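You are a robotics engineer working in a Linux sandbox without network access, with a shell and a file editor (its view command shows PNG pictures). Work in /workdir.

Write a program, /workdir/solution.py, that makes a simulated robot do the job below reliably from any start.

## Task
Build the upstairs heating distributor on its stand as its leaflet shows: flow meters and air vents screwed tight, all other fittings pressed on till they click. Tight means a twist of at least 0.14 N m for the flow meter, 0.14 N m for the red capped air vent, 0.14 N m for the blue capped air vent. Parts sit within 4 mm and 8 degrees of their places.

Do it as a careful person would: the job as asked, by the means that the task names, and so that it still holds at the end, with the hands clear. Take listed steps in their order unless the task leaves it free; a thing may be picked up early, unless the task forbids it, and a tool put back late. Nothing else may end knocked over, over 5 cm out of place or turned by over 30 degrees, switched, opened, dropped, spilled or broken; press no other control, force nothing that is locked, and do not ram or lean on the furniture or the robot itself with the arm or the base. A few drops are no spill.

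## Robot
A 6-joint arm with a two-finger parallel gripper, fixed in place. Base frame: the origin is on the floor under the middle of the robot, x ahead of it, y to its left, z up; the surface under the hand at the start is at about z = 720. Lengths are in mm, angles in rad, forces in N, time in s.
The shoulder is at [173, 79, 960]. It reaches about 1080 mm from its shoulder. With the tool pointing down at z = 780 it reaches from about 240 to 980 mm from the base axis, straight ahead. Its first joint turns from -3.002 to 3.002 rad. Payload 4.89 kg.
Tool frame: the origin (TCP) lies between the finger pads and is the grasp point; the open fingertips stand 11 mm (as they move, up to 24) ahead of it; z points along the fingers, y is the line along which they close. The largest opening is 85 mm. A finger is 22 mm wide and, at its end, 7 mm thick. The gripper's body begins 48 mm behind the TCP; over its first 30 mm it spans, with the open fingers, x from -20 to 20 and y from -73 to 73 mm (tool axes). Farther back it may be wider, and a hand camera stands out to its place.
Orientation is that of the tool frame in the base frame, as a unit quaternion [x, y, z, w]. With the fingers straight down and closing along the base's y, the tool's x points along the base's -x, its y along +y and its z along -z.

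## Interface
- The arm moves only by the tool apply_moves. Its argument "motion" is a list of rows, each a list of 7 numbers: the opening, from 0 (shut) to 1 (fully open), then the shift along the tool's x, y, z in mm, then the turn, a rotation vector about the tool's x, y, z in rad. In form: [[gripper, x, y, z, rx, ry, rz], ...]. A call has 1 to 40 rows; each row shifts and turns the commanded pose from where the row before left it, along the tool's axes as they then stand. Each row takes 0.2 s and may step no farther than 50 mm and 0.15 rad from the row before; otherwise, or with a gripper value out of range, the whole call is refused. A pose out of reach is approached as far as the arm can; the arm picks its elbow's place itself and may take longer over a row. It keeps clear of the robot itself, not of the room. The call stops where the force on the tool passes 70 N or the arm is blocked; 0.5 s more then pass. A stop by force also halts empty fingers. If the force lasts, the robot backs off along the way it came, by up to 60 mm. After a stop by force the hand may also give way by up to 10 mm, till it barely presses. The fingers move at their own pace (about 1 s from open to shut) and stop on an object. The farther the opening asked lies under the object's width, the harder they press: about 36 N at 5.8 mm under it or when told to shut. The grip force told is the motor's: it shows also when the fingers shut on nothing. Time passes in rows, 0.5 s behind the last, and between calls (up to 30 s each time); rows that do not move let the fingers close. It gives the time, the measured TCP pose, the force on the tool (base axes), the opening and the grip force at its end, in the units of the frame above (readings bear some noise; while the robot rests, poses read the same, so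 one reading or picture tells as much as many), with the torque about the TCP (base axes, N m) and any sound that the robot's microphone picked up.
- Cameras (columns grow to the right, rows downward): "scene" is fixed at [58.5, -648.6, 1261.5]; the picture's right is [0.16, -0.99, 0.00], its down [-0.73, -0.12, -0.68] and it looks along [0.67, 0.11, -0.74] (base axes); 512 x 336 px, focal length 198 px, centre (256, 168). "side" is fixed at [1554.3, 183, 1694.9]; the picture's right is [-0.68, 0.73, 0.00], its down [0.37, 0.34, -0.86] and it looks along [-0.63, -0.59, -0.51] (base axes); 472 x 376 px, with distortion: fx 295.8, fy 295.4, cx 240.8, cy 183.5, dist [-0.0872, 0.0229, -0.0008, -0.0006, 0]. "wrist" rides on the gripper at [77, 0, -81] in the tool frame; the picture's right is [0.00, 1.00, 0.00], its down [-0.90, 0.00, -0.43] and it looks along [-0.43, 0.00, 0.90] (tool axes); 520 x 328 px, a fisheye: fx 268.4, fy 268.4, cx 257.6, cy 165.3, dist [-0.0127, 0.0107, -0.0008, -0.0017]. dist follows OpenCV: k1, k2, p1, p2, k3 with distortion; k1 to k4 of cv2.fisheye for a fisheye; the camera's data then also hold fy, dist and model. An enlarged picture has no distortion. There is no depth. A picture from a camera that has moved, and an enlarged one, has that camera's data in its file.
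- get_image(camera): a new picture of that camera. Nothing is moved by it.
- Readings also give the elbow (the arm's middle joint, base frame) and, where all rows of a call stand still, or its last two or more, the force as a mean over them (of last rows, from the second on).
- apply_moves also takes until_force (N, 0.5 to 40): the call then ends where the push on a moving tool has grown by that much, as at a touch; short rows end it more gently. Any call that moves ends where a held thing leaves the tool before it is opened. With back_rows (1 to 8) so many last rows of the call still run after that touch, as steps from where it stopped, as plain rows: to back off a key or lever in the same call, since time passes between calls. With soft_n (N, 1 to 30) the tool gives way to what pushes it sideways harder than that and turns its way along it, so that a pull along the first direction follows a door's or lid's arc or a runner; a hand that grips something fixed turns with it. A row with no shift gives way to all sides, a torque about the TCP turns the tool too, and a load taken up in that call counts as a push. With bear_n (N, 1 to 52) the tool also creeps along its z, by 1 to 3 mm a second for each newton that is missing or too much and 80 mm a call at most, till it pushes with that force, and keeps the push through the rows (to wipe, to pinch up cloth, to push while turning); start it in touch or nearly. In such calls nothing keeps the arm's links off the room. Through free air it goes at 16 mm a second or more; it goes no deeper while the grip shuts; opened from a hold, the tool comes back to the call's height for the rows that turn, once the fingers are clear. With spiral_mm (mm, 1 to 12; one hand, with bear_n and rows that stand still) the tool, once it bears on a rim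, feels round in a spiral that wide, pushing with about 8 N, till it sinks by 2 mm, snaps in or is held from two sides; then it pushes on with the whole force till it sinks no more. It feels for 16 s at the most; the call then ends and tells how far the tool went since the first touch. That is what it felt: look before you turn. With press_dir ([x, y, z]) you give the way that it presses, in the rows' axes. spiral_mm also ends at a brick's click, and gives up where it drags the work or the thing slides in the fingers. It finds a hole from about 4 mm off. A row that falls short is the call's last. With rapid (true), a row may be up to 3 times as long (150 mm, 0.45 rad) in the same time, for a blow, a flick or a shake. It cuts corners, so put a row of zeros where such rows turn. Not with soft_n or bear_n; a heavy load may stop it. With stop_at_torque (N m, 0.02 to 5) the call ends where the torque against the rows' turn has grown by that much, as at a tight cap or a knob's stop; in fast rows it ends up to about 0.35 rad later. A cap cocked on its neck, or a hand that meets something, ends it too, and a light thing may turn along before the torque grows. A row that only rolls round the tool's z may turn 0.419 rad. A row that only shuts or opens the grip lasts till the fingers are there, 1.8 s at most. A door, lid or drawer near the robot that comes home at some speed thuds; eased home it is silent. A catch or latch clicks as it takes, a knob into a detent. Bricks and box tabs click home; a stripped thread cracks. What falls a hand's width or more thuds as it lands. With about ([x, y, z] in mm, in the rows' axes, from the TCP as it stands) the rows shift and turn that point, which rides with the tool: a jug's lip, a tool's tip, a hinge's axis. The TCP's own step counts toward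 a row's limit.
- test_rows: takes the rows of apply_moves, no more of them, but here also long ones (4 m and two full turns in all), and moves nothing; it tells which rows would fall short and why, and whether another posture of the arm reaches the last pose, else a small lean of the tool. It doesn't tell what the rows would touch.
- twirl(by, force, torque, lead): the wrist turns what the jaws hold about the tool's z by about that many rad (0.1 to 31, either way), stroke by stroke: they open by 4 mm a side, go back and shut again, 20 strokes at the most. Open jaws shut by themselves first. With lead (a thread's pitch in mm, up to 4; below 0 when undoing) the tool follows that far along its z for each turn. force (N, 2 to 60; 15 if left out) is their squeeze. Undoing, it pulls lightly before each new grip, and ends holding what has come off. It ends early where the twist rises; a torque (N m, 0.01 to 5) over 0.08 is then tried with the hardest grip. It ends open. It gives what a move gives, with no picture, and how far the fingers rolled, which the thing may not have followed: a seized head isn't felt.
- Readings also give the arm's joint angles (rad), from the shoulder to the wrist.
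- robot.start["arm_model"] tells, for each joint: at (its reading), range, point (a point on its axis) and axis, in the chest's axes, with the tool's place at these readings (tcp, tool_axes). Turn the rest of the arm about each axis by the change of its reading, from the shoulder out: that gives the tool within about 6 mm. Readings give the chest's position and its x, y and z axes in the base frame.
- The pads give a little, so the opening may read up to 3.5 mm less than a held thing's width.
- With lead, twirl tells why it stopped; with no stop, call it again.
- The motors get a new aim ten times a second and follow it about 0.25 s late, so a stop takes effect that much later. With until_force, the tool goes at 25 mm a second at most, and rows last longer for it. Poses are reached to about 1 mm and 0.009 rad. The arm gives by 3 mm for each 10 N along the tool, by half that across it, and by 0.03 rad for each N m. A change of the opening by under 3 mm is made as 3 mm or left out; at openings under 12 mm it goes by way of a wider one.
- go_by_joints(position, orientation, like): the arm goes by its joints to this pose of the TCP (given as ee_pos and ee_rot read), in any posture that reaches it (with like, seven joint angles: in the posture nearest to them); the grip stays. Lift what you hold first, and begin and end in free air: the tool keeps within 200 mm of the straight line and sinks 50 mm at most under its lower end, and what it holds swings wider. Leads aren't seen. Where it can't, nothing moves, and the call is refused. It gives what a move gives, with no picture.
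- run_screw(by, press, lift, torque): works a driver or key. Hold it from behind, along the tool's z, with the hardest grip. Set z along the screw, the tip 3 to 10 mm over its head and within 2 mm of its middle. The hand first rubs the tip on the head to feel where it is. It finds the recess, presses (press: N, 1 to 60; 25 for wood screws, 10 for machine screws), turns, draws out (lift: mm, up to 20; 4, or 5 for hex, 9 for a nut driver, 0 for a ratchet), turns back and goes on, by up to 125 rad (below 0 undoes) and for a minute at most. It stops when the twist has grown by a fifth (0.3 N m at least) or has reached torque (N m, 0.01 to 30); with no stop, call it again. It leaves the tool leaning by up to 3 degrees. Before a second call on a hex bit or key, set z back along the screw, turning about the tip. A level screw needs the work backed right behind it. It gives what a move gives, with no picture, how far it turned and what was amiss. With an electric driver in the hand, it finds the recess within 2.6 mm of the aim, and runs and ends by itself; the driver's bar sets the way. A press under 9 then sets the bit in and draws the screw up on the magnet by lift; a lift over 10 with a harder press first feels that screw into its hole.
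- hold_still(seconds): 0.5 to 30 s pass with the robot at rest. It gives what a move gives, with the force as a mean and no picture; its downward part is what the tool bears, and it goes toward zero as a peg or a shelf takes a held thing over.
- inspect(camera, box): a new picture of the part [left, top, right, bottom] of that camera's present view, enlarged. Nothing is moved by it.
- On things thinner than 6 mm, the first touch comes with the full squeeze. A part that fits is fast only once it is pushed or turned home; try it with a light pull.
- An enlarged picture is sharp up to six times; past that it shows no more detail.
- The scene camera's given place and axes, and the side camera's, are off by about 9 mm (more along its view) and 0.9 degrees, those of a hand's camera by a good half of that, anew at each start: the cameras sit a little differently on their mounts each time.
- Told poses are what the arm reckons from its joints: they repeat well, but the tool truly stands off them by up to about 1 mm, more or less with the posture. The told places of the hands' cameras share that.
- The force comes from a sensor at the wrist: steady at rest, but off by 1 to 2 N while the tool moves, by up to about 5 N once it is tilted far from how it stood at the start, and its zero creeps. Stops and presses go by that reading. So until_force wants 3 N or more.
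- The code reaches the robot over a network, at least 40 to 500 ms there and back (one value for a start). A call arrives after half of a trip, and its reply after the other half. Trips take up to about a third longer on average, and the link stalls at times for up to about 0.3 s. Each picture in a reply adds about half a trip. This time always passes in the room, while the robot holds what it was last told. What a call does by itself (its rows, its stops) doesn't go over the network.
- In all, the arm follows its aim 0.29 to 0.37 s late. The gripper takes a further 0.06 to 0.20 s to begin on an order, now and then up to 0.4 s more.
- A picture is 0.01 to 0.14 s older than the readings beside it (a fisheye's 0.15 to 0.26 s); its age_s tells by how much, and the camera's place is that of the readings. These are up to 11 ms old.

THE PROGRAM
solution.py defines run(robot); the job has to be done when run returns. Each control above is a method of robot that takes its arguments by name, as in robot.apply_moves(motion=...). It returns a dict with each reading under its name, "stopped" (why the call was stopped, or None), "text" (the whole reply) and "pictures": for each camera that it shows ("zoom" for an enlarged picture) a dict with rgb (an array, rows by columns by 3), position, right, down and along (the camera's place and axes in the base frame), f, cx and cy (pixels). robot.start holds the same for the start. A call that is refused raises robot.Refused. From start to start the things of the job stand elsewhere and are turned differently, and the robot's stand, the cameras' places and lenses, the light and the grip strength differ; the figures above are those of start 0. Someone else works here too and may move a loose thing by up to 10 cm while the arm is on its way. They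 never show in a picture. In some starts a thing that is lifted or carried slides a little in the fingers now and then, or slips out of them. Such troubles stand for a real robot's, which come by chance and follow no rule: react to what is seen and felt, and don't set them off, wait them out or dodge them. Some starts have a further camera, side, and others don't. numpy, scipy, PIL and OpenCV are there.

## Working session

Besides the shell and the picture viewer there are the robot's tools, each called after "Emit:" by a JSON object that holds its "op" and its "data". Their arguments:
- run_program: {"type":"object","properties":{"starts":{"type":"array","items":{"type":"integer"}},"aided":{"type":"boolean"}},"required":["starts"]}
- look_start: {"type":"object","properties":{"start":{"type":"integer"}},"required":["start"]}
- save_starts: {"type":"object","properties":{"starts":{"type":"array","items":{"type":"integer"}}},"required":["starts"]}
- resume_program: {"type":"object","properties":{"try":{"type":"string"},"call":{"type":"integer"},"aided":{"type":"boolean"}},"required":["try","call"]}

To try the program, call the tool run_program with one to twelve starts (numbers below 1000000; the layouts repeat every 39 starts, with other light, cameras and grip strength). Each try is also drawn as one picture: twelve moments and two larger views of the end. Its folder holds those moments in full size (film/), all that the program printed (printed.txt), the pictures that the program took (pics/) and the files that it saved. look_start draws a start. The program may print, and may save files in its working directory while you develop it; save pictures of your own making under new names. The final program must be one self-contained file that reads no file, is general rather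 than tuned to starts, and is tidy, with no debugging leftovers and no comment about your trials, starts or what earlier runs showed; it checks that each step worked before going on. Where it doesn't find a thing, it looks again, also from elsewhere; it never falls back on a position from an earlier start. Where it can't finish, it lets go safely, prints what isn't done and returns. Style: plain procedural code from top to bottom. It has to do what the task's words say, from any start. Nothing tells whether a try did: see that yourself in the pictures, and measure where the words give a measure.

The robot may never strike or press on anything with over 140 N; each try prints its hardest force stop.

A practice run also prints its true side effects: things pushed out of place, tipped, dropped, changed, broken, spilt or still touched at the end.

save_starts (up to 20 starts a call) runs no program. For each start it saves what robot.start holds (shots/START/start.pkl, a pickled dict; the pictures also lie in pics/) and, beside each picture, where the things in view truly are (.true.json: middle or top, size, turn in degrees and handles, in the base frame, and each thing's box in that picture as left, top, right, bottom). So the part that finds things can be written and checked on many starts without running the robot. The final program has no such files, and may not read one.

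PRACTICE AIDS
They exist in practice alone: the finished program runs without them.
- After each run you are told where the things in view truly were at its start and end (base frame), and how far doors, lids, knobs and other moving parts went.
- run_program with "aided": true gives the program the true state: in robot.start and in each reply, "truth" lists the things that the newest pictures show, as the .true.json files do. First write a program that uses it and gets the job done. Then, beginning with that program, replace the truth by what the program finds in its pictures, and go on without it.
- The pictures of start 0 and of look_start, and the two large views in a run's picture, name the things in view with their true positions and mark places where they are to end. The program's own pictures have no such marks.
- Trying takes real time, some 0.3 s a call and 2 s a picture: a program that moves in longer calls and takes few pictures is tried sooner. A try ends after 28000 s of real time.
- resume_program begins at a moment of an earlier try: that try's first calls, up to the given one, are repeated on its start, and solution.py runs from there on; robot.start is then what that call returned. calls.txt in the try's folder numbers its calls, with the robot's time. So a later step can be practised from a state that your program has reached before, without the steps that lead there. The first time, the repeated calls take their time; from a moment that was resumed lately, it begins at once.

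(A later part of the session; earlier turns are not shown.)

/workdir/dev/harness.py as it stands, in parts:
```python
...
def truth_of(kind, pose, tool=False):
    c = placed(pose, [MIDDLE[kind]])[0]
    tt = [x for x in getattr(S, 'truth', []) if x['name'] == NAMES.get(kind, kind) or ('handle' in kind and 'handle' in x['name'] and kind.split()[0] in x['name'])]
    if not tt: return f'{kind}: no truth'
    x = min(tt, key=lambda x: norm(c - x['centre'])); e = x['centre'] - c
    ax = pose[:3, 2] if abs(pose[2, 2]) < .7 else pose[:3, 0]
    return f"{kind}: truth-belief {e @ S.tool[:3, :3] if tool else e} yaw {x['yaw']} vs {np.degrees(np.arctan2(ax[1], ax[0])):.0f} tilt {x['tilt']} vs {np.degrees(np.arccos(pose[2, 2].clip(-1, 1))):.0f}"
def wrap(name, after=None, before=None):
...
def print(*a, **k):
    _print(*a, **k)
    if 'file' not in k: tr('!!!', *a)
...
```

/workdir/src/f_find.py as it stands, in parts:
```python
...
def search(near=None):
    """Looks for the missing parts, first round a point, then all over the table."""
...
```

Emit:
{"op": "run_program", "data": {"starts": [0,3,6,9,2,4], "aided": true}}

```text
start 0: the program ran to its end; ended at 958 s after 301 calls; force stops 0; side effects: none; picture: runs/017_start0/film.png
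truly, at the start (base frame, mm): flow bar middle [490.0, -372.0, 750.0], turned -135.0 degrees; return bar middle [445.0, -327.0, 750.0], turned -135.0 degrees; saddle clip middle [963.0, -417.0, 731.0], turned 85.0 degrees; saddle clip middle [695.0, -262.0, 731.0], turned 60.0 degrees; saddle clip middle [807.0, -136.0, 731.0], turned 30.0 degrees; saddle clip middle [656.0, -148.0, 731.0], turned -117.0 degrees; flow meter middle [431.0, -638.0, 733.0], turned 122.0 degrees; flow meter middle [438.0, -840.0, 733.0], turned 52.0 degrees; flow meter middle [258.0, -533.0, 733.0], turned -52.0 degrees; flow meter middle [314.0, -863.0, 733.0], turned -97.0 degrees; red capped air vent middle [334.0, -771.0, 735.0], turned 165.0 degrees; blue capped air vent middle [748.0, -78.0, 735.0], turned -161.0 degrees; valve actuator middle [515.0, -713.0, 740.0], turned 95.0 degrees; valve actuator middle [229.0, -783.0, 740.0], turned -26.0 degrees; valve actuator middle [601.0, -624.0, 740.0], turned 24.0 degrees; valve actuator middle [254.0, -628.0, 740.0], turned -104.0 degrees
truly, at the end (base frame, mm): flow bar middle [629.0, -510.0, 800.0], turned -135.0 degrees; return bar middle [564.0, -447.0, 767.0], turned -135.0 degrees; saddle clip middle [866.0, -422.0, 731.0], turned 80.0 degrees; saddle clip middle [686.0, -453.0, 810.0], turned 45.0 degrees; saddle clip middle [622.0, -389.0, 777.0], turned 45.0 degrees; saddle clip middle [460.0, -552.0, 777.0], turned -135.0 degrees; flow meter middle [431.0, -638.0, 733.0], turned 122.0 degrees; flow meter middle [438.0, -840.0, 733.0], turned 52.0 degrees; flow meter middle [192.0, -479.0, 730.0], turned -18.0 degrees; flow meter middle [314.0, -863.0, 733.0], turned -97.0 degrees; red capped air vent middle [494.0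, -644.0, 842.0], turned 112.0 degrees; blue capped air vent middle [429.0, -582.0, 809.0], turned 56.0 degrees; valve actuator middle [515.0, -713.0, 740.0], turned 95.0 degrees; valve actuator middle [229.0, -783.0, 740.0], turned -26.0 degrees; valve actuator middle [601.0, -624.0, 740.0], turned 24.0 degrees; valve actuator middle [254.0, -628.0, 740.0], turned -104.0 degrees
a clip could not be put on
Setback: something is in the way under the meter.
Setback: something is in the way under the meter.
Setback: something is in the way under the meter.
Setback: the meter left the fingers.
a meter could not be put on
Setback: the meter left the fingers.
Setback: the arm fell short (None).
Setback: the arm fell short (None).
Not done: the arm fell short (None).
filled 9 t 958.0 cpu 56 wall 979

start 3: the program ran to its end; ended at 521 s after 234 calls; force stops 0; side effects: none; picture: runs/017_start3/film.png
truly, at the start (base frame, mm): flow bar middle [641.0, -547.0, 750.0], turned 45.0 degrees; return bar middle [686.0, -592.0, 750.0], turned 45.0 degrees; saddle clip middle [449.0, -363.0, 731.0], turned 177.0 degrees; saddle clip middle [425.0, -779.0, 731.0], turned -11.0 degrees; saddle clip middle [94.0, -576.0, 731.0], turned 70.0 degrees; saddle clip middle [314.0, -494.0, 731.0], turned 180.0 degrees; flow meter middle [839.0, -8.0, 733.0], turned 0.0 degrees; flow meter middle [969.0, -270.0, 733.0], turned -47.0 degrees; flow meter middle [607.0, -141.0, 733.0], turned -64.0 degrees; flow meter middle [915.0, -396.0, 733.0], turned -75.0 degrees; red capped air vent middle [521.0, -270.0, 735.0], turned 137.0 degrees; blue capped air vent middle [403.0, -673.0, 735.0], turned 139.0 degrees; valve actuator middle [657.0, -230.0, 740.0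], turned -40.0 degrees; valve actuator middle [829.0, -271.0, 740.0], turned 86.0 degrees; valve actuator middle [735.0, -193.0, 740.0], turned 14.0 degrees; valve actuator middle [876.0, -207.0, 740.0], turned -104.0 degrees
truly, at the end (base frame, mm): flow bar middle [503.0, -410.0, 800.0], turned 45.0 degrees; return bar middle [566.0, -472.0, 782.0], turned 45.0 degrees; saddle clip middle [449.0, -363.0, 731.0], turned 177.0 degrees; saddle clip middle [425.0, -779.0, 731.0], turned -11.0 degrees; saddle clip middle [94.0, -576.0, 731.0], turned 70.0 degrees; saddle clip middle [314.0, -494.0, 731.0], turned 180.0 degrees; flow meter middle [839.0, -8.0, 733.0], turned 0.0 degrees; flow meter middle [969.0, -270.0, 733.0], turned -47.0 degrees; flow meter middle [607.0, -141.0, 733.0], turned -64.0 degrees; flow meter middle [915.0, -396.0, 733.0], turned -75.0 degrees; red capped air vent middle [521.0, -270.0, 735.0], turned 137.0 degrees; blue capped air vent middle [403.0, -673.0, 735.0], turned 139.0 degrees; valve actuator middle [657.0, -230.0, 740.0], turned -40.0 degrees; valve actuator middle [829.0, -271.0, 740.0], turned 86.0 degrees; valve actuator middle [735.0, -193.0, 740.0], turned 14.0 degrees; valve actuator middle [876.0, -207.0, 740.0], turned -104.0 degrees
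Setback: the return bar left the fingers.
a return bar could not be put on
Traceback (most recent call last):
  File "solution.py", line 1334, in run
    _run(spy)
    ~~~~^^^^^
  File "solution.py", line 1262, in run
    assemble()
    ~~~~~~~~^^
  File "solution.py", line 1252, in assemble
    measure_bar(bar)
    ~~~~~~~~~~~^^^^^
  File "solution.py", line 1305, in wrapped
    r = f(*a, **k)
  File "solution.py", line 1087, in measure_bar
    for point, yaw in zip(placed(bar.pose, [(-100, 0, 34), (50, 0, 34)]), (np.pi / 2, -np.pi / 2))]
                          ~~~~~~^^^^^^^^^^^^^^^^^^^^^^^^^^^^^^^^^^^^^^^^
  File "solution.py", line 38, in placed
    return np.asarray(points, float) @ np.swapaxes(pose[..., :3, :3], -1, -2) + pose[..., None, :3, 3]
                                                   ~~~~^^^^^^^^^^^^^
TypeError: 'NoneType' object is not subscriptable

filled 2 t 520.1 cpu 33 wall 588

start 6: the program ran to its end; ended at 282 s after 123 calls; force stops 0; side effects: mani clip1 is still touched; picture: runs/017_start6/film.png
truly, at the start (base frame, mm): flow bar middle [641.0, -547.0, 750.0], turned 45.0 degrees; return bar middle [686.0, -592.0, 750.0], turned 45.0 degrees; saddle clip middle [425.0, -723.0, 731.0], turned 171.0 degrees; saddle clip middle [358.0, -574.0, 731.0], turned 152.0 degrees; saddle clip middle [312.0, -484.0, 731.0], turned 11.0 degrees; saddle clip middle [481.0, -759.0, 731.0], turned -50.0 degrees; flow meter middle [714.0, -251.0, 733.0], turned 105.0 degrees; flow meter middle [766.0, -319.0, 733.0], turned -50.0 degrees; flow meter middle [895.0, -366.0, 733.0], turned -52.0 degrees; flow meter middle [830.0, -248.0, 733.0], turned -33.0 degrees; red capped air vent middle [982.0, -306.0, 735.0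], turned 120.0 degrees; blue capped air vent middle [252.0, -714.0, 735.0], turned 170.0 degrees; valve actuator middle [725.0, -142.0, 740.0], turned 130.0 degrees; valve actuator middle [764.0, -25.0, 740.0], turned -2.0 degrees; valve actuator middle [645.0, -166.0, 740.0], turned 149.0 degrees; valve actuator middle [822.0, -94.0, 740.0], turned -112.0 degrees
truly, at the end (base frame, mm): flow bar middle [508.0, -403.0, 835.0], turned 45.0 degrees; return bar middle [567.0, -473.0, 767.0], turned 45.0 degrees; saddle clip middle [509.0, -530.0, 777.0], turned -135.0 degrees; saddle clip middle [358.0, -574.0, 852.0], turned 152.0 degrees; saddle clip middle [672.0, -368.0, 777.0], turned 45.0 degrees; saddle clip middle [454.0, -458.0, 862.0], turned 45.0 degrees; flow meter middle [714.0, -251.0, 733.0], turned 105.0 degrees; flow meter middle [766.0, -319.0, 733.0], turned -50.0 degrees; flow meter middle [895.0, -366.0, 733.0], turned -52.0 degrees; flow meter middle [830.0, -248.0, 733.0], turned -33.0 degrees; red capped air vent middle [982.0, -306.0, 735.0], turned 120.0 degrees; blue capped air vent middle [252.0, -714.0, 735.0], turned 170.0 degrees; valve actuator middle [725.0, -142.0, 740.0], turned 130.0 degrees; valve actuator middle [764.0, -25.0, 740.0], turned -2.0 degrees; valve actuator middle [645.0, -166.0, 740.0], turned 149.0 degrees; valve actuator middle [822.0, -94.0, 740.0], turned -112.0 degrees
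Setback: there is no clear way for the arm.
Not done: there is no clear way for the arm.
filled 5 t 281.9 cpu 34 wall 333

start 9: the program ran to its end; ended at 2147 s after 742 calls; force stops 0; side effects: none; picture: runs/017_start9/film.png
truly, at the start (base frame, mm): flow bar middle [641.0, -547.0, 750.0], turned 45.0 degrees; return bar middle [686.0, -592.0, 750.0], turned 45.0 degrees; saddle clip middle [324.0, -506.0, 731.0], turned -140.0 degrees; saddle clip middle [410.0, -813.0, 731.0], turned 48.0 degrees; saddle clip middle [378.0, -422.0, 731.0], turned -163.0 degrees; saddle clip middle [342.0, -721.0, 731.0], turned 68.0 degrees; flow meter middle [966.0, -283.0, 733.0], turned 103.0 degrees; flow meter middle [928.0, -360.0, 733.0], turned 125.0 degrees; flow meter middle [783.0, -347.0, 733.0], turned -172.0 degrees; flow meter middle [591.0, -208.0, 733.0], turned -172.0 degrees; red capped air vent middle [847.0, -161.0, 735.0], turned 77.0 degrees; blue capped air vent middle [426.0, -705.0, 735.0], turned -33.0 degrees; valve actuator middle [764.0, -229.0, 740.0], turned -127.0 degrees; valve actuator middle [846.0, -286.0, 740.0], turned 79.0 degrees; valve actuator middle [725.0, -125.0, 740.0], turned -91.0 degrees; valve actuator middle [773.0, -59.0, 740.0], turned -129.0 degrees
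truly, at the end (base frame, mm): flow bar middle [502.0, -410.0, 800.0], turned 45.0 degrees; return bar middle [554.0, -485.0, 774.0], turned 45.0 degrees; saddle clip middle [329.0, -501.0, 731.0], turned -125.0 degrees; saddle clip middle [410.0, -813.0, 731.0], turned 48.0 degrees; saddle clip middle [378.0, -422.0, 731.0], turned -163.0 degrees; saddle clip middle [596.0, -551.0, 731.0], turned 40.0 degrees; flow meter middle [966.0, -283.0, 733.0], turned 103.0 degrees; flow meter middle [473.0, -439.0, 846.0], turned -85.0 degrees; flow meter middle [616.0, -106.0, 733.0], turned 106.0 degrees; flow meter middle [591.0, -208.0, 733.0], turned -172.0 degrees; red capped air vent middle [637.0, -275.0, 842.0], turned -65.0 degrees; blue capped air vent middle [686.0, -354.0, 833.0], turned -134.0 degrees; valve actuator middle [750.0, -239.0, 740.0], turned 150.0 degrees; valve actuator middle [522.0, -517.0, 812.0], turned 38.0 degrees; valve actuator middle [557.0, -481.0, 817.0], turned 54.0 degrees; valve actuator middle [593.0, -446.0, 821.0], turned 35.0 degrees
a clip could not be put on
a clip could not be put on
a clip could not be put on
Setback: the meter left the fingers.
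a meter could not be put on
Setback: the meter left the fingers.
a meter could not be put on
a meter could not be put on
Setback: something is in the way under the actuator.
a actuator could not be put on
Setback: the blue handle did not click.
Setback: the blue handle did not click.
Setback: the blue handle did not click.
a blue handle could not be put on
Setback: the red handle left the fingers.
a red handle could not be put on
Setback: the blue dial did not click.
Setback: the blue dial left the fingers.
Setback: the fingers did not shut on the blue dial as they should.
Setback: the fingers did not shut on the blue dial as they should.
a blue dial could not be put on
filled 20 t 2147.1 cpu 104 wall 2395

start 2: the program ran to its end; ended at 1783 s after 613 calls; force stops 0; side effects: none; picture: runs/017_start2/film.png
truly, at the start (base frame, mm): flow bar middle [677.0, -512.0, 750.0], turned 45.0 degrees; return bar middle [721.0, -556.0, 750.0], turned 45.0 degrees; saddle clip middle [483.0, -740.0, 731.0], turned 17.0 degrees; saddle clip middle [448.0, -557.0, 731.0], turned -154.0 degrees; saddle clip middle [341.0, -461.0, 731.0], turned -146.0 degrees; saddle clip middle [317.0, -639.0, 731.0], turned 82.0 degrees; flow meter middle [960.0, -266.0, 733.0], turned 157.0 degrees; flow meter middle [947.0, -380.0, 733.0], turned -134.0 degrees; flow meter middle [960.0, -129.0, 733.0], turned -143.0 degrees; flow meter middle [850.0, -181.0, 733.0], turned -6.0 degrees; red capped air vent middle [646.0, -117.0, 735.0], turned 36.0 degrees; blue capped air vent middle [263.0, -552.0, 735.0], turned 82.0 degrees; valve actuator middle [758.0, -102.0, 740.0], turned -68.0 degrees; valve actuator middle [723.0, 1.0, 740.0], turned -87.0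 degrees; valve actuator middle [885.0, -345.0, 740.0], turned 17.0 degrees; valve actuator middle [734.0, -235.0, 740.0], turned 126.0 degrees
truly, at the end (base frame, mm): flow bar middle [539.0, -373.0, 800.0], turned 45.0 degrees; return bar middle [602.0, -438.0, 767.0], turned 45.0 degrees; saddle clip middle [545.0, -495.0, 777.0], turned 45.0 degrees; saddle clip middle [448.0, -557.0, 731.0], turned -154.0 degrees; saddle clip middle [341.0, -461.0, 731.0], turned -146.0 degrees; saddle clip middle [707.0, -332.0, 777.0], turned 45.0 degrees; flow meter middle [545.0, -367.0, 846.0], turned -120.0 degrees; flow meter middle [947.0, -380.0, 733.0], turned -134.0 degrees; flow meter middle [510.0, -403.0, 846.0], turned -129.0 degrees; flow meter middle [821.0, -184.0, 733.0], turned 76.0 degrees; red capped air vent middle [673.0, -238.0, 842.0], turned -118.0 degrees; blue capped air vent middle [290.0, -543.0, 735.0], turned -1.0 degrees; valve actuator middle [572.0, -468.0, 810.0], turned 36.0 degrees; valve actuator middle [608.0, -432.0, 810.0], turned 82.0 degrees; valve actuator middle [643.0, -397.0, 810.0], turned 50.0 degrees; valve actuator middle [679.0, -362.0, 810.0], turned 47.0 degrees
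a clip could not be put on
a clip could not be put on
a blue vent could not be put on
a meter could not be put on
a meter could not be put on
a blue handle could not be put on
a red handle could not be put on
a blue dial could not be put on
filled 20 t 1782.6 cpu 94 wall 2046

start 4: the program ran to its end; ended at 1750 s after 629 calls; force stops 0; side effects: none; picture: runs/017_start4/film.png
truly, at the start (base frame, mm): flow bar middle [510.0, -216.0, 750.0], turned -90.0 degrees; return bar middle [447.0, -216.0, 750.0], turned -90.0 degrees; saddle clip middle [781.0, -112.0, 731.0], turned 155.0 degrees; saddle clip middle [781.0, -1.0, 731.0], turned 106.0 degrees; saddle clip middle [661.0, 68.0, 731.0], turned 89.0 degrees; saddle clip middle [803.0, 171.0, 731.0], turned 104.0 degrees; flow meter middle [608.0, -545.0, 733.0], turned -171.0 degrees; flow meter middle [463.0, -487.0, 733.0], turned -92.0 degrees; flow meter middle [402.0, -481.0, 733.0], turned 128.0 degrees; flow meter middle [688.0, -582.0, 733.0], turned 154.0 degrees; red capped air vent middle [719.0, -484.0, 735.0], turned 132.0 degrees; blue capped air vent middle [667.0, 119.0, 735.0], turned -165.0 degrees; valve actuator middle [783.0, -391.0, 740.0], turned 10.0 degrees; valve actuator middle [447.0, -644.0, 740.0], turned 116.0 degrees; valve actuator middle [652.0, -687.0, 740.0], turned 145.0 degrees; valve actuator middle [524.0, -500.0, 740.0], turned 134.0 degrees
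truly, at the end (base frame, mm): flow bar middle [705.0, -217.0, 800.0], turned -90.0 degrees; return bar middle [615.0, -215.0, 767.0], turned -90.0 degrees; saddle clip middle [705.0, -365.0, 810.0], turned 90.0 degrees; saddle clip middle [781.0, -1.0, 731.0], turned 106.0 degrees; saddle clip middle [705.0, -135.0, 810.0], turned 90.0 degrees; saddle clip middle [615.0, -135.0, 778.0], turned 92.0 degrees; flow meter middle [705.0, -176.0, 846.0], turned 69.0 degrees; flow meter middle [705.0, -326.0, 846.0], turned -89.0 degrees; flow meter middle [705.0, -276.0, 846.0], turned 63.0 degrees; flow meter middle [705.0, -226.0, 846.0], turned 65.0 degrees; red capped air vent middle [700.0, -500.0, 735.0], turned 45.0 degrees; blue capped air vent middle [616.0, -406.0, 809.0], turned -13.0 degrees; valve actuator middle [600.0, -510.0, 740.0], turned -18.0 degrees; valve actuator middle [615.0, -224.0, 810.0], turned 33.0 degrees; valve actuator middle [615.0, -274.0, 810.0], turned 49.0 degrees; valve actuator middle [615.0, -174.0, 810.0], turned -97.0 degrees
a clip could not be put on
Setback: the blue vent did not find its thread.
a red vent could not be put on
a actuator could not be put on
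a red handle could not be put on
Setback: the red dial did not click.
filled 20 t 1749.8 cpu 81 wall 2037
```

```bash
cd /workdir && cat > dev/tv.py <<'E'
# compact trace: tv.py folder [from] [to]
import sys,re
a=int(sys.argv[2]) if len(sys.argv)>2 else 0; b=int(sys.argv[3]) if len(sys.argv)>3 else 1e9; n=0; out=''
for l in open(sys.argv[1]+'/trace.txt'):
    l=re.sub(r' +',' ',l.rstrip()); m=re.match(r'(\d+) (\S+)',l)
    if m: n=int(m[1])
    if not a<=n<=b: continue
    l=l.replace('truth-belief ','').replace('[ ','[').replace(' ]',']')
    if l.startswith('==='): out+='\n='+l[14:].split(' cpu')[0]
    elif l.startswith('---'): out+=f'\n  {n} '+re.sub(r' -?[\d.]+\]',']',l[9:]).replace('cost ','c').replace('swing ','sw')
    elif l.startswith('!!!'): out+=f'\n  {n} '+l
    elif l.startswith(' recheck'): out+=(f' | rc{n} '+('' if 'True' in l else 'FALSE ')+(l.split(':')[-1] if 'truth' not in l else '')) if ('False' in l or '-v' in sys.argv) else ''
    elif l.startswith(' above'): out+=' ^'+l[7:]
    elif l.startswith(' bar'): out+='\n '+l[:4]+l[4:9]+l[l.index('['):].split(' yaw')[0]
    elif m:
        if 'bring/picture' in l and 'no truth' not in l: out+=' | hand'+l.split(':')[-1].replace(' vs ','/')
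        if 'take/grip' in l: out+=' w'+l.split(' w ')[1]
        if 'heard' in l: out+=' '+l[l.index('heard'):][:40]
        if 'left' in l.split(' w ')[-1] : out+=f' [{n} {m[2]} LEFT]'
        if 'lead' in l: out+=f'\n     {n} twirl z'+re.search(r'([\d.]+)\] F',l)[1]+l.split(' w ')[1][:230]
        if 'spiral' in l: out+=' spiral'+l.split(' w ')[1].replace('the tool went since the first touch:','')
print(out)
E
python dev/tv.py runs/017_start4; python dev/tv.py runs/017_start2
```

```text
= 44 flow bar
  46 flow bar final c1.5 w 32 16 sw0 from [-35.1 -150.1] to [0. 45.] ^-0.7 w32.0 | hand [1.3 -0.2 3.] yaw -90.0/-90 tilt 0/0 ^-1.1
= 57 return bar
  59 return bar final c4.2 w 32 16 sw0 from [-32.2 -213.5] to [0. -45.] ^0.3 w32.0 | hand [1.7 -0.7 -1.] yaw -90.0/-90 tilt 0/0 ^2.6
  bar 0.60[-0.5 43.1 62.] flow bar: [2.5 -1.3 -3.5]
  bar 0.46[-3.5 -43.5 29.5] return bar: [-0.5 -0.2 4.]
= 78 clip
  80 clip final c3.1 w 55 16 sw0 from [-421.3 144.1] to [-117.5 -45.3] ^-0.3 w54.4 | hand [0.5 -0. -0.5] yaw 91.0/-89 tilt 0/0 heard: snap ^-5.6 heard: pop
= 90 clip
  92 clip to spot c1.6 w 55 16 sw0 from [-319.4 2.3] to [-340. 110.] ^-0.4 w54.4 | hand [-1.7 -0.2 -0.6] yaw 90.0/-90 tilt 0/0 ^0.1
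  104 clip to spot c1.2 w 55 16 sw0 from [-339.5 110.2] to [-340. 110.] ^0.5 w54.4 | hand [-0.5 0.4 0.1] yaw 90.0/-90 tilt 0/0 ^-0.2
  116 clip to spot c1.2 w 55 16 sw0 from [-340.3 109.8] to [-340. 110.] ^0.1 w54.8 | hand [-1.4 0.1 0.1] yaw 89.0/-90 tilt 0/0 ^0.5
  128 clip to spot c1.2 w 55 16 sw0 from [-339. 110.4] to [-340. 110.] ^-0.4 w54.4 | hand [0.1 -0.5 -0.5] yaw 90.0/-90 tilt 0/0 ^-0.1
  138 !!! a clip could not be put on
= 138 clip
  140 clip final c3.8 w 55 16 sw0 from [-340.6 110.4] to [-114.5 43.] ^0.2 w54.4 | hand [-0.4 0. -0.2] yaw 90.0/-90 tilt 0/0 heard: snap ^-4.3
= 150 clip
  152 clip final c4.3 w 55 16 sw15 from [-137.5 121.1] to [113.5 43.3] ^-0.6 w54.4 | hand [-0.7 -0.2 0.] yaw 90.0/-90 tilt 1/0 heard: snap ^-3.1
  bar 0.68[-0.1 43.1 62.] flow bar: [2.5 -0.9 -3.5]
  bar 0.48[-3.6 -43.6 29.5] return bar: [-0.3 -0.3 4.]
= 170 blue vent
  172 blue vent to spot c4.9 w 30 16 sw52 from [-368.6 7.5] to [-360. 10.] ^0.1 w29.6 | hand [-0.9 -0.3 0.5] yaw 27.0/-150 tilt 1/0 ^0.6
  184 blue vent final c0.0 w 30 16 sw0 from [-358.5 10.9] to [153.3 -40.7] ^-0.3 w29.6 | hand [-1.1 0.1 -0.1] yaw -13.0/-179 tilt 0/0 ^35.9 spiral29.6  [-2.5, 2.4, -7.1] stopped in row 3: it sank and bears again, or is held from two sides; the commanded pose is now the measured one
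  193 !!! Setback: the blue vent did not find its thread. | hand [-1.7 0.6 -0.] yaw 28.0/-139 tilt 6/0 ^1.1
  205 blue vent final c0.0 w 30 16 sw0 from [-357. 12.] to [153.3 -40.7] ^-0.3 w30.0 | hand [0.5 0.1 0.5] yaw -20.0/-44 tilt 0/0 ^12.8 spiral29.6  [-3.8, -3.0, -6.9] stopped in row 3: it sank and bears again, or is held from two sides; the commanded pose is now the measured one
     215 twirl z821.944.8 fingers rolled: 17.628 strokes: 7
     216 twirl z821.644.8 fingers rolled: 0.681 strokes: 2 stopped: the twist at the wrist rose to the torque asked for
= 219 red vent
  221 red vent to spot c22.5 w 30 16 sw98 from [234.9 59.] to [268.5 56.8] ^0.0 w29.6 | hand [0.6 -0.1 0.1] yaw -154.0/132 tilt 91/90 ^0.0
  233 red vent to spot c22.5 w 30 16 sw98 from [250.7 39.4] to [268.7 56.6] ^-0.3 w29.6 | hand [1.1 -0.3 -0.1] yaw -147.0/132 tilt 91/90 ^-0.1
  245 red vent to spot c22.5 w 30 16 sw98 from [250.4 40.2] to [268.9 56.4] ^0.1 w29.6 | hand [0.8 -0.4 -0.3] yaw -157.0/131 tilt 91/90 ^-0.2
  257 red vent to spot c22.5 w 30 16 sw98 from [249.1 41.1] to [268.9 56.4] ^0.3 w29.6 | hand [0.9 0.1 -0.3] yaw 46.0/131 tilt 91/90 ^-0.2
  267 !!! a red vent could not be put on
= 267 meter
  269 meter to spot c3.6 w 26 16 sw52 from [294.6 -52.] to [340. -80.] ^0.0 w25.6 | hand [-0.1 0.1 1.3] yaw 29.0/-150 tilt 1/0 ^0.3
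  281 meter final c0.2 w 26 16 sw0 from [341.5 -79.8] to [-75.1 43.] ^-0.0 w25.6 | hand [-0.7 -0.2 0.5] yaw 61.0/-120 tilt 0/0 ^6.4
     290 twirl z860.838.4 fingers rolled: 18.588 strokes: 8 stopped: the twist at the wrist rose to the torque asked for
= 293 meter
  295 meter to spot c3.8 w 26 16 sw38 from [331.9 28.3] to [300. -40.] ^0.5 w25.6 | hand [-0.9 0.2 0.5] yaw 30.0/-150 tilt 1/0 ^0.5
  307 meter final c0.2 w 26 16 sw0 from [301.2 -40.] to [-25.1 43.1] ^-0.3 w25.6 | hand [-1. 0.1 0.3] yaw 60.0/-135 tilt 0/0 ^13.1 spiral25.6  [1.6, -0.7, -6.6] stopped in row 3: it sank and bears again, or is held from two sides; the commanded pose is now the measured one
     317 twirl z862.038.4 fingers rolled: 18.5 strokes: 8 stopped: the twist at the wrist rose to the torque asked for
= 320 meter
  322 meter to spot c3.9 w 26 16 sw52 from [231.5 -258.5] to [360. -110.] ^0.1 w25.6 | hand [-0.3 0.1 0.6] yaw 30.0/-150 tilt 1/0 ^-0.0
  334 meter final c0.2 w 26 16 sw0 from [361.5 -110.] to [24.9 43.2] ^0.1 w25.6 | hand [-0.9 0.6 0.5] yaw 55.0/-120 tilt 0/0 ^12.7 spiral25.6  [2.6, -0.4, -6.6] stopped in row 3: it sank and bears again, or is held from two sides; the commanded pose is now the measured one
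     344 twirl z860.838.4 fingers rolled: 18.762 strokes: 8 stopped: the twist at the wrist rose to the torque asked for
= 347 meter
  349 meter to spot c21.9 w 26 16 sw98 from [236.1 -197.3] to [271. -39.1] ^-0.1 w26.0 | hand [0.7 0.5 0.2] yaw -90.0/-92 tilt 91/90 ^-0.0
  361 meter to spot c7.4 w 26 16 sw60 from [300.9 -42.3] to [300. -40.] ^-0.2 w25.6 | hand [-1.3 -0.3 -0.3] yaw -111.0/60 tilt 1/0 ^0.7
  373 meter final c0.2 w 26 16 sw0 from [300.4 -40.8] to [74.9 43.3] ^0.2 w25.6 | hand [-0.3 -0.7 0.2] yaw -96.0/75 tilt 0/0 ^13.0 spiral25.6  [2.4, 0.2, -6.7] stopped in row 3: it sank and bears again, or is held from two sides; the commanded pose is now the measured one
     383 twirl z862.138.0 fingers rolled: 17.628 strokes: 7
     384 twirl z862.138.0 fingers rolled: 0.681 strokes: 2 stopped: the twist at the wrist rose to the torque asked for
= 387 actuator
  389 actuator to spot c3.3 w 40 16 sw60 from [250.2 -136.3] to [260. -120.] ^-0.5 w39.6 | hand [0. -0.3 0.5] yaw -121.0/60 tilt 1/0 ^0.5
  401 actuator final c0.0 w 40 16 sw0 from [260.2 -120.4] to [-78.6 -44.9] ^0.2 w39.6 | hand [1.2 0.1 -0.1] yaw -97.0/91 tilt 0/0 heard: snap STOP ^-0.3
= 411 actuator
  413 actuator to spot c3.4 w 40 16 sw52 from [394.3 -213.3] to [350. -200.] ^0.1 w40.0 | hand [0.5 -0.2 -0.4] yaw -1.0/-180 tilt 1/0 ^-0.4
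  425 actuator final c0.0 w 40 16 sw0 from [350.7 -200.3] to [-28.6 -44.] ^-0.2 w39.6 | hand [-0.8 -0.1 0.6] yaw 33.0/-134 tilt 1/0 heard: snap STOP ^-0.8
= 435 actuator
  437 actuator to spot c3.5 w 40 16 sw52 from [437.2 -8.2] to [350. -90.] ^-0.9 w40.0 | hand [0.6 -0.1 0.6] yaw 30.0/-150 tilt 1/0 ^-0.3
  449 actuator final c0.0 w 40 16 sw0 from [351.1 -90.8] to [21.4 -43.1] ^-0.0 w39.2 | hand [-1.1 -0.1 -0.1] yaw 49.0/-134 tilt 0/0 heard: snap STOP ^-1.6
= 459 actuator
  461 actuator to spot c24.7 w 51.5 16 sw75 from [141.9 123.3] to [284.2 -68.9] ^-0.3 w50.8 | hand [0.1 0.6 0.8] yaw -19.0/70 tilt 91/90 ^0.3
  473 actuator to spot c20.6 w 40 16 sw90 from [259.2 -61.5] to [284.2 -68.7] ^0.2 w39.2 | hand [-0.6 0.1 0.5] yaw -19.0/70 tilt 91/90 ^0.1
  485 actuator to spot c20.6 w 40 16 sw90 from [259.5 -59.6] to [284.3 -68.5] ^0.2 w39.2 | hand [-0.6 0.5 -0.1] yaw -19.0/71 tilt 91/90 ^-0.0
  497 actuator to spot c20.6 w 40 16 sw90 from [260. -59.4] to [284.4 -68.3] ^-0.1 w39.2 | hand [0. -0.3 0.2] yaw -18.0/71 tilt 91/90 ^0.2
  507 !!! a actuator could not be put on
= 507 blue handle
  509 blue handle to spot c5.0 w 54 16 sw38 from [-422.6 -156.6] to [-390. -140.] ^0.7 w54.0 ^0.3
  521 blue handle final c1.4 w 54 16 sw0 from [-389.3 -140.3] to [-213.6 -47.4] ^0.3 w54.0 ^-7.0 ^-4.4 heard: snap stopped in row 3: it sank an spiral54.0  [1.3, -0.7, -4.4] heard: snap stopped in row 3: it sank and bears again, or is held from two sides; the commanded pose is now the measured one
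= 534 red handle
  536 red handle to spot c27.8 w 16 16 sw75 from [-265.9 21.9] to [-331.1 24.6] ^0.4 w16.4 ^-0.2
  548 red handle to spot c21.7 w 54 16 sw90 from [-319.8 18.7] to [-331.1 24.6] ^-0.1 w54.0 ^0.1
  560 red handle to spot c21.7 w 54 16 sw90 from [-321. 19.8] to [-331.1 24.6] ^0.2 w54.0 ^0.1
  572 red handle to spot c21.7 w 54 16 sw90 from [-319.9 19.6] to [-331. 24.7] ^-0.0 w54.0 ^0.1
  582 !!! a red handle could not be put on
= 582 blue dial
  584 blue dial final c0.2 w 37.5 16 sw0 from [-299.2 -234.4] to [-159.6 -46.4] ^0.2 w38.0 heard: snap ^-6.2
= 594 red dial
  596 red dial final c0.5 w 37.5 16 sw7 from [-266.7 -73.] to [-156.1 42.8] ^0.1 w38.0 ^-8.0 ^-1.8 spiral37.2  [1.0, 0.8, -2.9] stopped in row 3: it sank and bears again, or is held from two sides; the commanded pose is now the measured one
  607 !!! Setback: the red dial did not click. ^-5.4
  619 red dial final c0.5 w 37.5 16 sw7 from [-270.4 -74.1] to [-156.1 42.8] ^-0.5 w37.6 heard: snap ^-5.9
  629 !!! filled 20 t 1749.8 cpu 81 wall 2037

= 43 flow bar
  45 flow bar final c1.5 w 32 16 sw0 from [-32.5 -150.3] to [0. 45.] ^0.5 w32.0 | hand [-1.3 0.3 0.9] yaw 45.0/45 tilt 0/0 ^-2.3
= 56 return bar
  58 return bar final c1.5 w 32 16 sw0 from [-32.1 -212.9] to [0. -45.] ^-0.1 w32.0 | hand [1.2 -0.5 1.5] yaw 45.0/45 tilt 0/0 ^-2.7
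  bar 0.61[-0.9 42.8 62.] flow bar: [-1.2 1.1 -3.5]
  bar 0.62[-0.9 -45.5 29.5] return bar: [0.5 0.6 -4.]
= 77 clip
  79 clip final c2.1 w 55 16 sw0 from [-330.8 -175.2] to [-114.9 -45.2] ^-0.5 w54.5 | hand [-0.5 0.3 0.1] yaw 45.0/-135 tilt 0/0 heard: snap ^-7.7
= 89 clip
  91 clip final c3.2 w 55 16 sw0 from [-378. 13.7] to [113.1 -45.8] ^-0.7 w54.5 | hand [-0. 0.4 0.6] yaw 45.0/-135 tilt 0/0 heard: snap ^-8.8
= 101 clip | rc107 FALSE  [-0.4 -1.7 -0.5] yaw -146.0 vs -146 tilt 0 vs 0 | rc113 FALSE  [-0.6 -2.2 -0.5] yaw -146.0 vs -146 tilt 0 vs 0 | rc119 FALSE  [-0.7 -1.1 -0.5] yaw -146.0 vs -144 tilt 0 vs 0 | rc125 FALSE  [-0.2 -1.7 -0.5] yaw -146.0 vs -147 tilt 0 vs 0
  125 !!! a clip could not be put on
= 125 clip | rc131 FALSE  [-0.5 -1.3 -0.5] yaw -146.0 vs -146 tilt 0 vs 0 | rc137 FALSE  [-1. -1.5 -0.5] yaw -146.0 vs -145 tilt 0 vs 0 | rc143 FALSE  [-0.5 -1.5 -0.5] yaw -146.0 vs -145 tilt 0 vs 0 | rc149 FALSE  [-0.5 -1.7 -0.5] yaw -146.0 vs -145 tilt 0 vs 0
  149 !!! a clip could not be put on
  bar 0.62[-0.7 42.8 62.] flow bar: [-1.3 1. -3.5]
  bar 0.68[-0.9 -45.4 29.5] return bar: [0.5 0.6 -4.]
= 157 blue vent
  159 blue vent to spot c21.4 w 30 16 sw90 from [-355.6 112.5] to [-350. 94.9] ^0.2 w29.6 | hand [-1.2 0.3 0.4] yaw 30.0/82 tilt 91/90 ^0.2
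  171 blue vent to spot c21.3 w 30 16 sw90 from [-328.2 106.8] to [-349.8 84.8] ^-0.4 w29.1 | hand [-1.2 0.6 0.5] yaw -2.0/83 tilt 91/90 ^-0.0
  183 blue vent to spot c21.3 w 30 16 sw90 from [-330. 99.6] to [-349.6 84.5] ^-0.1 w29.1 | hand [-1.1 0.1 0.2] yaw -2.0/84 tilt 91/90 ^-0.1
  195 blue vent to spot c21.3 w 30 16 sw90 from [-329.7 99.7] to [-349.4 84.2] ^0.1 w29.6 | hand [-1.8 -0.1 0.1] yaw -1.0/84 tilt 91/90 ^-0.2
  205 !!! a blue vent could not be put on
= 205 red vent
  207 red vent to spot c4.5 w 30 16 sw45 from [223.2 151.6] to [220. 150.] ^0.1 w29.6 | hand [-1. 0.1 -0.1] yaw -123.0/60 tilt 1/0 ^-0.5
  219 red vent final c0.0 w 30 16 sw0 from [220.4 150.3] to [156.3 42.4] ^-0.5 w29.6 | hand [0.3 -0.4 0.4] yaw -126.0/60 tilt 0/0 ^13.2 spiral29.6  [-1.9, 2.4, -6.7] stopped in row 3: it sank and bears again, or is held from two sides; the commanded pose is now the measured one
     229 twirl z855.144.8 fingers rolled: 16.581 strokes: 6
     230 twirl z854.944.8 fingers rolled: 1.85 strokes: 3 stopped: the twist at the wrist rose to the torque asked for
= 233 meter
  235 meter to spot c4.6 w 26 16 sw60 from [437.4 -79.4] to [450. 100.] ^0.4 w25.6 | hand [1.2 -0.4 1.] yaw -90.0/90 tilt 1/0 ^-0.6
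  247 meter final c0.0 w 26 16 sw0 from [451.3 100.1] to [-75.7 43.] ^-0.3 w25.2 | hand [-0.2 0.4 0.8] yaw -138.0/45 tilt 0/0 ^13.2 spiral25.2  [-0.6, 2.1, -6.7] stopped in row 3: it sank and bears again, or is held from two sides; the commanded pose is now the measured one
     257 twirl z863.338.0 fingers rolled: 16.406 strokes: 6
     258 twirl z863.038.0 fingers rolled: 2.269 strokes: 3 stopped: the twist at the wrist rose to the torque asked for
= 261 meter
  263 meter to spot c4.8 w 26 16 sw60 from [340.6 -176.7] to [450. 100.] ^0.0 w25.6 | hand [0.6 -0.6 0.] yaw -90.0/90 tilt 1/0 ^-0.6
  275 meter final c0.0 w 26 16 sw0 from [450.8 100.1] to [-25.7 42.9] ^0.1 w25.6 | hand [-0.1 0.4 -0.4] yaw -126.0/60 tilt 0/0 ^13.2 spiral25.6  [0.0, 3.2, -6.7] stopped in row 3: it sank and bears again, or is held from two sides; the commanded pose is now the measured one
     285 twirl z861.138.0 fingers rolled: 16.406 strokes: 6
     286 twirl z860.638.4 fingers rolled: 2.269 strokes: 3 stopped: the twist at the wrist rose to the torque asked for
= 289 meter
  291 meter to spot c20.9 w 26 16 sw90 from [323.4 -38.2] to [281.6 2.4] ^0.1 w25.6 | hand [-0. -0.1 0.6] yaw 33.0/-5 tilt 91/90 ^-0.1
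  303 meter to spot c20.8 w 26 16 sw90 from [301.6 -18.1] to [282.1 2.8] ^0.3 w25.6 | hand [-0.4 -0. 0.2] yaw 78.0/-7 tilt 91/90 ^0.1
  315 meter to spot c20.8 w 26 16 sw90 from [300. -20.5] to [282.1 2.8] ^-0.2 w25.6 | hand [-0.2 0.1 1.4] yaw 73.0/-7 tilt 91/90 ^0.1
  327 meter to spot c20.8 w 26 16 sw90 from [300.5 -19.8] to [282.1 2.8] ^-0.3 w25.6 | hand [-0.8 -0. 0.3] yaw 76.0/-7 tilt 91/90 ^0.0
  337 !!! a meter could not be put on
= 337 meter
  339 meter to spot c20.7 w 26 16 sw90 from [299.7 -19.9] to [282.4 3.1] ^-0.4 w25.6 | hand [-0.1 0.2 0.4] yaw 75.0/-7 tilt 91/90 ^0.3
  351 meter to spot c20.7 w 26 16 sw90 from [299.9 -19.9] to [282.4 3.1] ^-0.0 w25.6 | hand [0.1 -0. 0.5] yaw 75.0/-8 tilt 91/90 ^-0.1
  363 meter to spot c20.7 w 26 16 sw90 from [299.8 -20.] to [282.4 3.1] ^-0.0 w25.6 | hand [-0.3 0.4 0.1] yaw 74.0/-8 tilt 91/90 ^-0.0
  375 meter to spot c20.7 w 26 16 sw90 from [300. -20.2] to [282.4 3.1] ^-0.3 w25.6 | hand [-0.2 -0.5 0.6] yaw 76.0/-8 tilt 91/90 ^0.1
  385 !!! a meter could not be put on
= 385 actuator
  387 actuator to spot c3.9 w 40 16 sw60 from [313.3 82.2] to [200. 160.] ^0.3 w39.6 | hand [0.6 0.6 0.1] yaw 60.0/-120 tilt 1/0 ^-0.1
  399 actuator final c0.0 w 40 16 sw0 from [199. 159.7] to [-75.9 -45.3] ^-0.6 w39.6 | hand [-0.3 -0.2 -0.6] yaw 35.0/-135 tilt 0/0 heard: snap ^-5.2
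= 409 actuator
  411 actuator to spot c3.3 w 40 16 sw38 from [361.5 179.7] to [330. 190.] ^0.2 w39.6 | hand [-1.1 -0. 0.3] yaw 120.0/-60 tilt 1/0 ^0.1
  423 actuator final c0.0 w 40 16 sw0 from [329.8 189.8] to [-25.9 -45.4] ^-0.4 w39.6 | hand [0.5 -0.5 0.9] yaw 82.0/-90 tilt 0/0 heard: snap ^-7.0
= 433 actuator
  435 actuator to spot c21.6 w 40 16 sw98 from [231.8 -179.8] to [227.2 -78.] ^-0.5 w39.6 | hand [-0.4 0.3 0.6] yaw 3.0/18 tilt 91/90 ^0.1
  447 actuator to spot c8.2 w 40 16 sw60 from [248.5 -91.7] to [270. 90.] ^-0.6 w39.6 | hand [0.3 -0.3 1.5] yaw 68.0/-120 tilt 1/0 ^-0.4
  459 actuator final c0.0 w 40 16 sw0 from [268.8 90.] to [24.1 -45.5] ^0.2 w39.6 | hand [-0.2 0.2 0.1] yaw 50.0/-135 tilt 1/0 heard: snap ^-5.1
= 469 actuator
  471 actuator to spot c26.2 w 51.5 16 sw128 from [202.8 5.] to [255.9 54.6] ^-0.5 w51.1 | hand [0.1 0.1 0.7] yaw 126.0/126 tilt 91/90 ^-0.1
  483 actuator to spot c5.2 w 40 16 sw60 from [261.4 79.3] to [260. 90.] ^0.4 w39.6 | hand [1.7 0.3 0.] yaw 68.0/-120 tilt 1/0 ^-0.7
  495 actuator final c0.0 w 40 16 sw0 from [259.5 89.5] to [74.1 -45.6] ^0.2 w39.6 | hand [-0.6 -0.5 -0.3] yaw 47.0/-150 tilt 0/0 heard: snap ^-5.3
= 505 blue handle
  507 blue handle to spot c22.1 w 54 16 sw90 from [-426.5 154.4] to [-411.2 155.7] ^0.9 w54.0 ^-0.1
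  519 blue handle to spot c22.1 w 54 16 sw90 from [-399.8 159.5] to [-411.2 155.7] ^0.3 w54.0 ^-0.1
  531 blue handle to spot c22.1 w 54 16 sw90 from [-399.1 159.8] to [-411.2 155.7] ^0.6 w54.0 ^-0.0
  543 blue handle to spot c22.1 w 54 16 sw90 from [-400. 159.1] to [-411.2 155.7] ^-0.3 w54.0 ^-0.0
  553 !!! a blue handle could not be put on
= 553 red handle
  555 red handle to spot c21.9 w 54 16 sw90 from [-395.6 -72.1] to [-386.1 -48.7] ^-0.4 w54.0 ^-0.1
  567 red handle to spot c21.9 w 54 16 sw90 from [-389.4 -59.9] to [-386.1 -48.7] ^0.3 w54.0 ^-0.2
  579 red handle to spot c21.9 w 54 16 sw90 from [-389.6 -60.3] to [-386.1 -48.7] ^-0.4 w54.0 ^0.2
  591 red handle to spot c21.9 w 54 16 sw90 from [-389.4 -60.4] to [-386. -48.7] ^-0.2 w54.0 ^-0.2
  601 !!! a red handle could not be put on
= 601 blue dial
  601 !!! a blue dial could not be put on
= 601 red dial
  603 red dial final c0.1 w 37.5 16 sw0 from [-299. -97.5] to [-156.7 43.1] ^0.0 w38.0 heard: snap ^-9.3
  613 !!! filled 20 t 1782.6 cpu 94 wall 2046
```

```bash
cd /workdir && python dev/tv.py runs/017_start0 | cut -c1-250; python dev/tv.py runs/017_start3| cut -c1-250;  python dev/tv.py runs/017_start6| cut -c1-250; grep -E "^19[0-4] " runs/017_start4/trace.txt | cut -c1-200
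```

```text
= 44 flow bar
  46 flow bar final c1.5 w 32 16 sw0 from [-33.4 -150.4] to [-0. 45.] ^-0.6 w31.9 | hand [-1. 0.2 1.7] yaw -135.0/-135 tilt 0/0 ^-1.8
= 57 return bar
  59 return bar final c1.5 w 32 16 sw0 from [-31.8 -213.1] to [0. -45.] ^-0.8 w31.9 | hand [0.5 -0.1 0.4] yaw -135.0/-135 tilt 0/0 ^4.2 ^-3.1
  bar 0.63[-0.6 44.1 62.] flow bar: [0.3 -2.6 -3.5]
  bar 0.63[-0.3 -44.6 29.5] return bar: [-0.7 -2.1 -4.]
= 80 clip
  82 clip final c3.1 w 55 16 sw0 from [-424.8 -92.2] to [-114.2 -44.7] ^-0.5 w54.3 | hand [-2. 0.6 0.2] yaw 45.0/-135 tilt 0/0 heard: snap STOP ^-0.8
= 92 clip
  94 clip final c4.1 w 55 16 sw0 from [-309.8 -191.2] to [113.7 -44.5] ^-0.7 w54.3 | hand [-3. -0.1 -0.3] yaw -135.0/-135 tilt 0/0 heard: snap STOP ^-0.8
= 104 clip
  106 clip final c7.8 w 55 16 sw0 from [-257.4 -83.7] to [-114.6 44.2] ^-0.4 w54.3 | hand [-1.9 -0.4 0.2] yaw 45.0/-135 tilt 1/0 heard: snap STOP ^-0.4
= 116 clip | rc122 FALSE  [-1. -1.5 -0.5] yaw 80.0 vs -102 tilt 0 vs 0 | rc128 FALSE  [-0.8 -1.6 -0.5] yaw 80.0 vs -101 tilt 0 vs 0 | rc134 FALSE  [-1. -2. -0.5] yaw 80.0 vs -100 tilt 0 vs 0 | rc140 FALSE  [-1.4 -1.4 -0.5] yaw 80.0 vs -100 tilt 0 vs 
  140 !!! a clip could not be put on
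  bar 0.64[-0.8 44.1 62.] flow bar: [0.3 -2.8 -3.5]
  bar 0.67[-0.1 -43.5 29.5] return bar: [-1.2 -1.5 -4.]
= 148 blue vent
  150 blue vent to spot c5.8 w 30 16 sw60 from [-423.6 -176.5] to [-400. -50.] ^-0.0 w29.9 | hand [0. -0.2 1.3] yaw 90.0/-91 tilt 1/0 ^-0.2
  162 blue vent final c0.0 w 30 16 sw0 from [-399.1 -49.1] to [156.9 -41.7] ^0.2 w29.7 | hand [0. -0.7 -0.1] yaw 48.0/-120 tilt 0/0 ^11.2 spiral29.7  [-1.4, 1.8, 0.1] stopped in row 3: it sank and bears again, or is held from two sides; the commanded
     172 twirl z823.644.9 fingers rolled: 18.745 strokes: 8 stopped: the twist at the wrist rose to the torque asked for
= 175 red vent
  177 red vent to spot c6.9 w 30 16 sw45 from [359.1 24.2] to [330. 0.] ^-0.4 w29.7 | hand [-1.1 -0.5 -1.] yaw 90.0/-90 tilt 1/0 ^-0.9
  189 red vent final c0.0 w 30 16 sw0 from [329.5 0.9] to [156.2 44.5] ^0.4 w29.7 | hand [-2.2 -0.5 0.2] yaw 104.0/-60 tilt 0/0 ^12.7 spiral29.7  [1.2, 0.5, -6.6] stopped in row 3: it sank and bears again, or is held from two sides; the commanded pos
     199 twirl z855.244.9 fingers rolled: 17.104 strokes: 6
     200 twirl z855.744.9 fingers rolled: 1.431 strokes: 3 stopped: the twist at the wrist rose to the torque asked for
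= 203 meter
  205 meter to spot c3.8 w 26 16 sw52 from [245.1 -199.9] to [260. -220.] ^0.8 w25.5 | hand [0.4 0.9 -0.2] yaw 119.0/-60 tilt 1/0 ^26.2
  213 !!! Setback: something is in the way under the meter. | hand [0.3 0.6 0.3] yaw -34.0/-52 tilt 91/90 ^0.1
  225 meter to spot c3.8 w 26 16 sw52 from [243.4 -200.] to [260. -220.] ^0.3 w25.5 | hand [0. 1.1 -0.1] yaw 112.0/-60 tilt 2/0 ^25.3
  233 !!! Setback: something is in the way under the meter. | hand [-2.2 0.7 2.6] yaw 31.0/-53 tilt 91/90 ^0.2
  245 meter to spot c3.6 w 26 16 sw52 from [243.5 -202.4] to [260. -220.] ^0.4 w25.3 | hand [-1.9 1. 3.2] yaw 111.0/-60 tilt 1/0 ^25.9
  253 !!! Setback: something is in the way under the meter. | hand [-2. 0.6 3.6] yaw 37.0/-53 tilt 90/90 ^1.4
  265 meter to spot c3.6 w 26 16 sw52 from [243.6 -205.8] to [260. -220.] ^0.0 w25.5 [270 take/back_off LEFT]
  270 !!! Setback: the meter left the fingers.
  276 !!! a meter could not be put on
= 276 meter
  278 meter to spot c3.5 w 26 16 sw52 from [243.5 -210.] to [260. -220.] ^-0.2 w25.3 [284 set_down/bring/travel LEFT]
  284 !!! Setback: the meter left the fingers.
  291 !!! Setback: the arm fell short (None).
  298 !!! Setback: the arm fell short (None).
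  301 !!! Not done: the arm fell short (None).
  301 !!! filled 9 t 958.0 cpu 56 wall 979

= 43 flow bar
  45 flow bar final c2.7 w 32 16 sw0 from [-32.9 -150.2] to [0. 45.] ^-0.1 w32.0 | hand [-0.4 -0.7 0.] yaw 45.0/45 tilt 0/0 ^-2.9
= 56 return bar
  58 return bar final c1.5 w 32 16 sw0 from [-32.8 -213.4] to [-0. -45.] ^0.9 w32.0 [64 lay_in/bring/travel LEFT]
  64 !!! Setback: the return bar left the fingers.
  230 !!! a return bar could not be put on
  bar 0.59[-1.3 45.8 62.] flow bar: [2.2 0. -3.5]
  234 !!! Traceback (most recent call last):
  234 !!! filled 2 t 520.1 cpu 33 wall 588

= 43 flow bar
  45 flow bar final c3.4 w 32 16 sw7 from [-33.1 -150.8] to [0. 45.] ^0.4 w32.1 | hand [0.5 0.4 1.5] yaw 45.0/45 tilt 0/0 ^5.4 ^-2.1
= 58 return bar
  60 return bar final c0.2 w 32 16 sw0 from [-34. -213.] to [0. -45.] ^0.6 w32.1 | hand [-0.7 0.4 4.1] yaw 45.0/45 tilt 0/0 ^-0.3
  bar 0.61[-0.7 43.9 62.] flow bar: [0.1 1.8 -3.5]
  bar 0.57[-0.6 -43.6 29.5] return bar: [2.1 -0.4 -4.]
= 79 clip
  81 clip final c3.1 w 55 16 sw0 from [-310.4 -121.4] to [-114.6 -44.2] ^0.5 w54.3 | hand [0.1 0. -0.6] yaw -135.0/46 tilt 0/0 heard: snap STOP ^-0.8
= 91 clip
  93 clip final c3.9 w 55 16 sw7 from [-221.4 127.7] to [113.4 -42.9] ^0.4 w54.3 | hand [0.3 -0.1 0.2] yaw 45.0/-135 tilt 0/0 heard: snap ^-4.4
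= 103 clip
  105 clip final c6.5 w 55 16 sw0 from [-296.7 -186.6] to [-114.7 43.6] ^-0.1 w54.3 | hand [-0.4 0.4 0.] yaw 45.0/45 tilt 0/0 heard: snap ^-6.9
= 115 clip
  117 clip to spot c10.0 w 20 16 sw22 from [-251.8 31.5] to [-320. -90.] ^-0.3 w20.1 heard: pop
  122 !!! Setback: there is no clear way for the arm.
  123 !!! Not done: there is no clear way for the arm.
  123 !!! filled 5 t 281.9 cpu 34 wall 333
190 screw_on/bring/travel 15  t 420.5 [618.2, -404.8, 865.5] F [-0.8, -0.4, -0.5] T [0.08, -0.11, 0.01] w 29.6
191 screw_on/bring/picture picture blue vent: truth-belief [-1.1  0.1 -0.1] yaw -13.0 vs -179 tilt 0 vs 0
192 screw_on/lower 16 {'until_force': 4} t 422.6 [618.7, -404.7, 856.0] F [-0.7, -0.9, 1.5] T [0.09, -0.19, 0.01] w 29.6 STOP
193 screw_on/feel_in 3 {'bear_n': 10, 'spiral_mm': 5} t 427.2 [616.2, -402.5, 848.8] F [-0.9, -0.7, 1.9] T [0.05, -0.14, 0.0] w 29.6 the tool went since the first touch: [-2.5, 2.4, -7.1] stopped in r
194 recover/back_off 5  t 428.9 [617.2, -402.1, 909.3] F [-0.9, -0.4, -1.0] T [0.06, -0.13, -0.02] w 29.6
```

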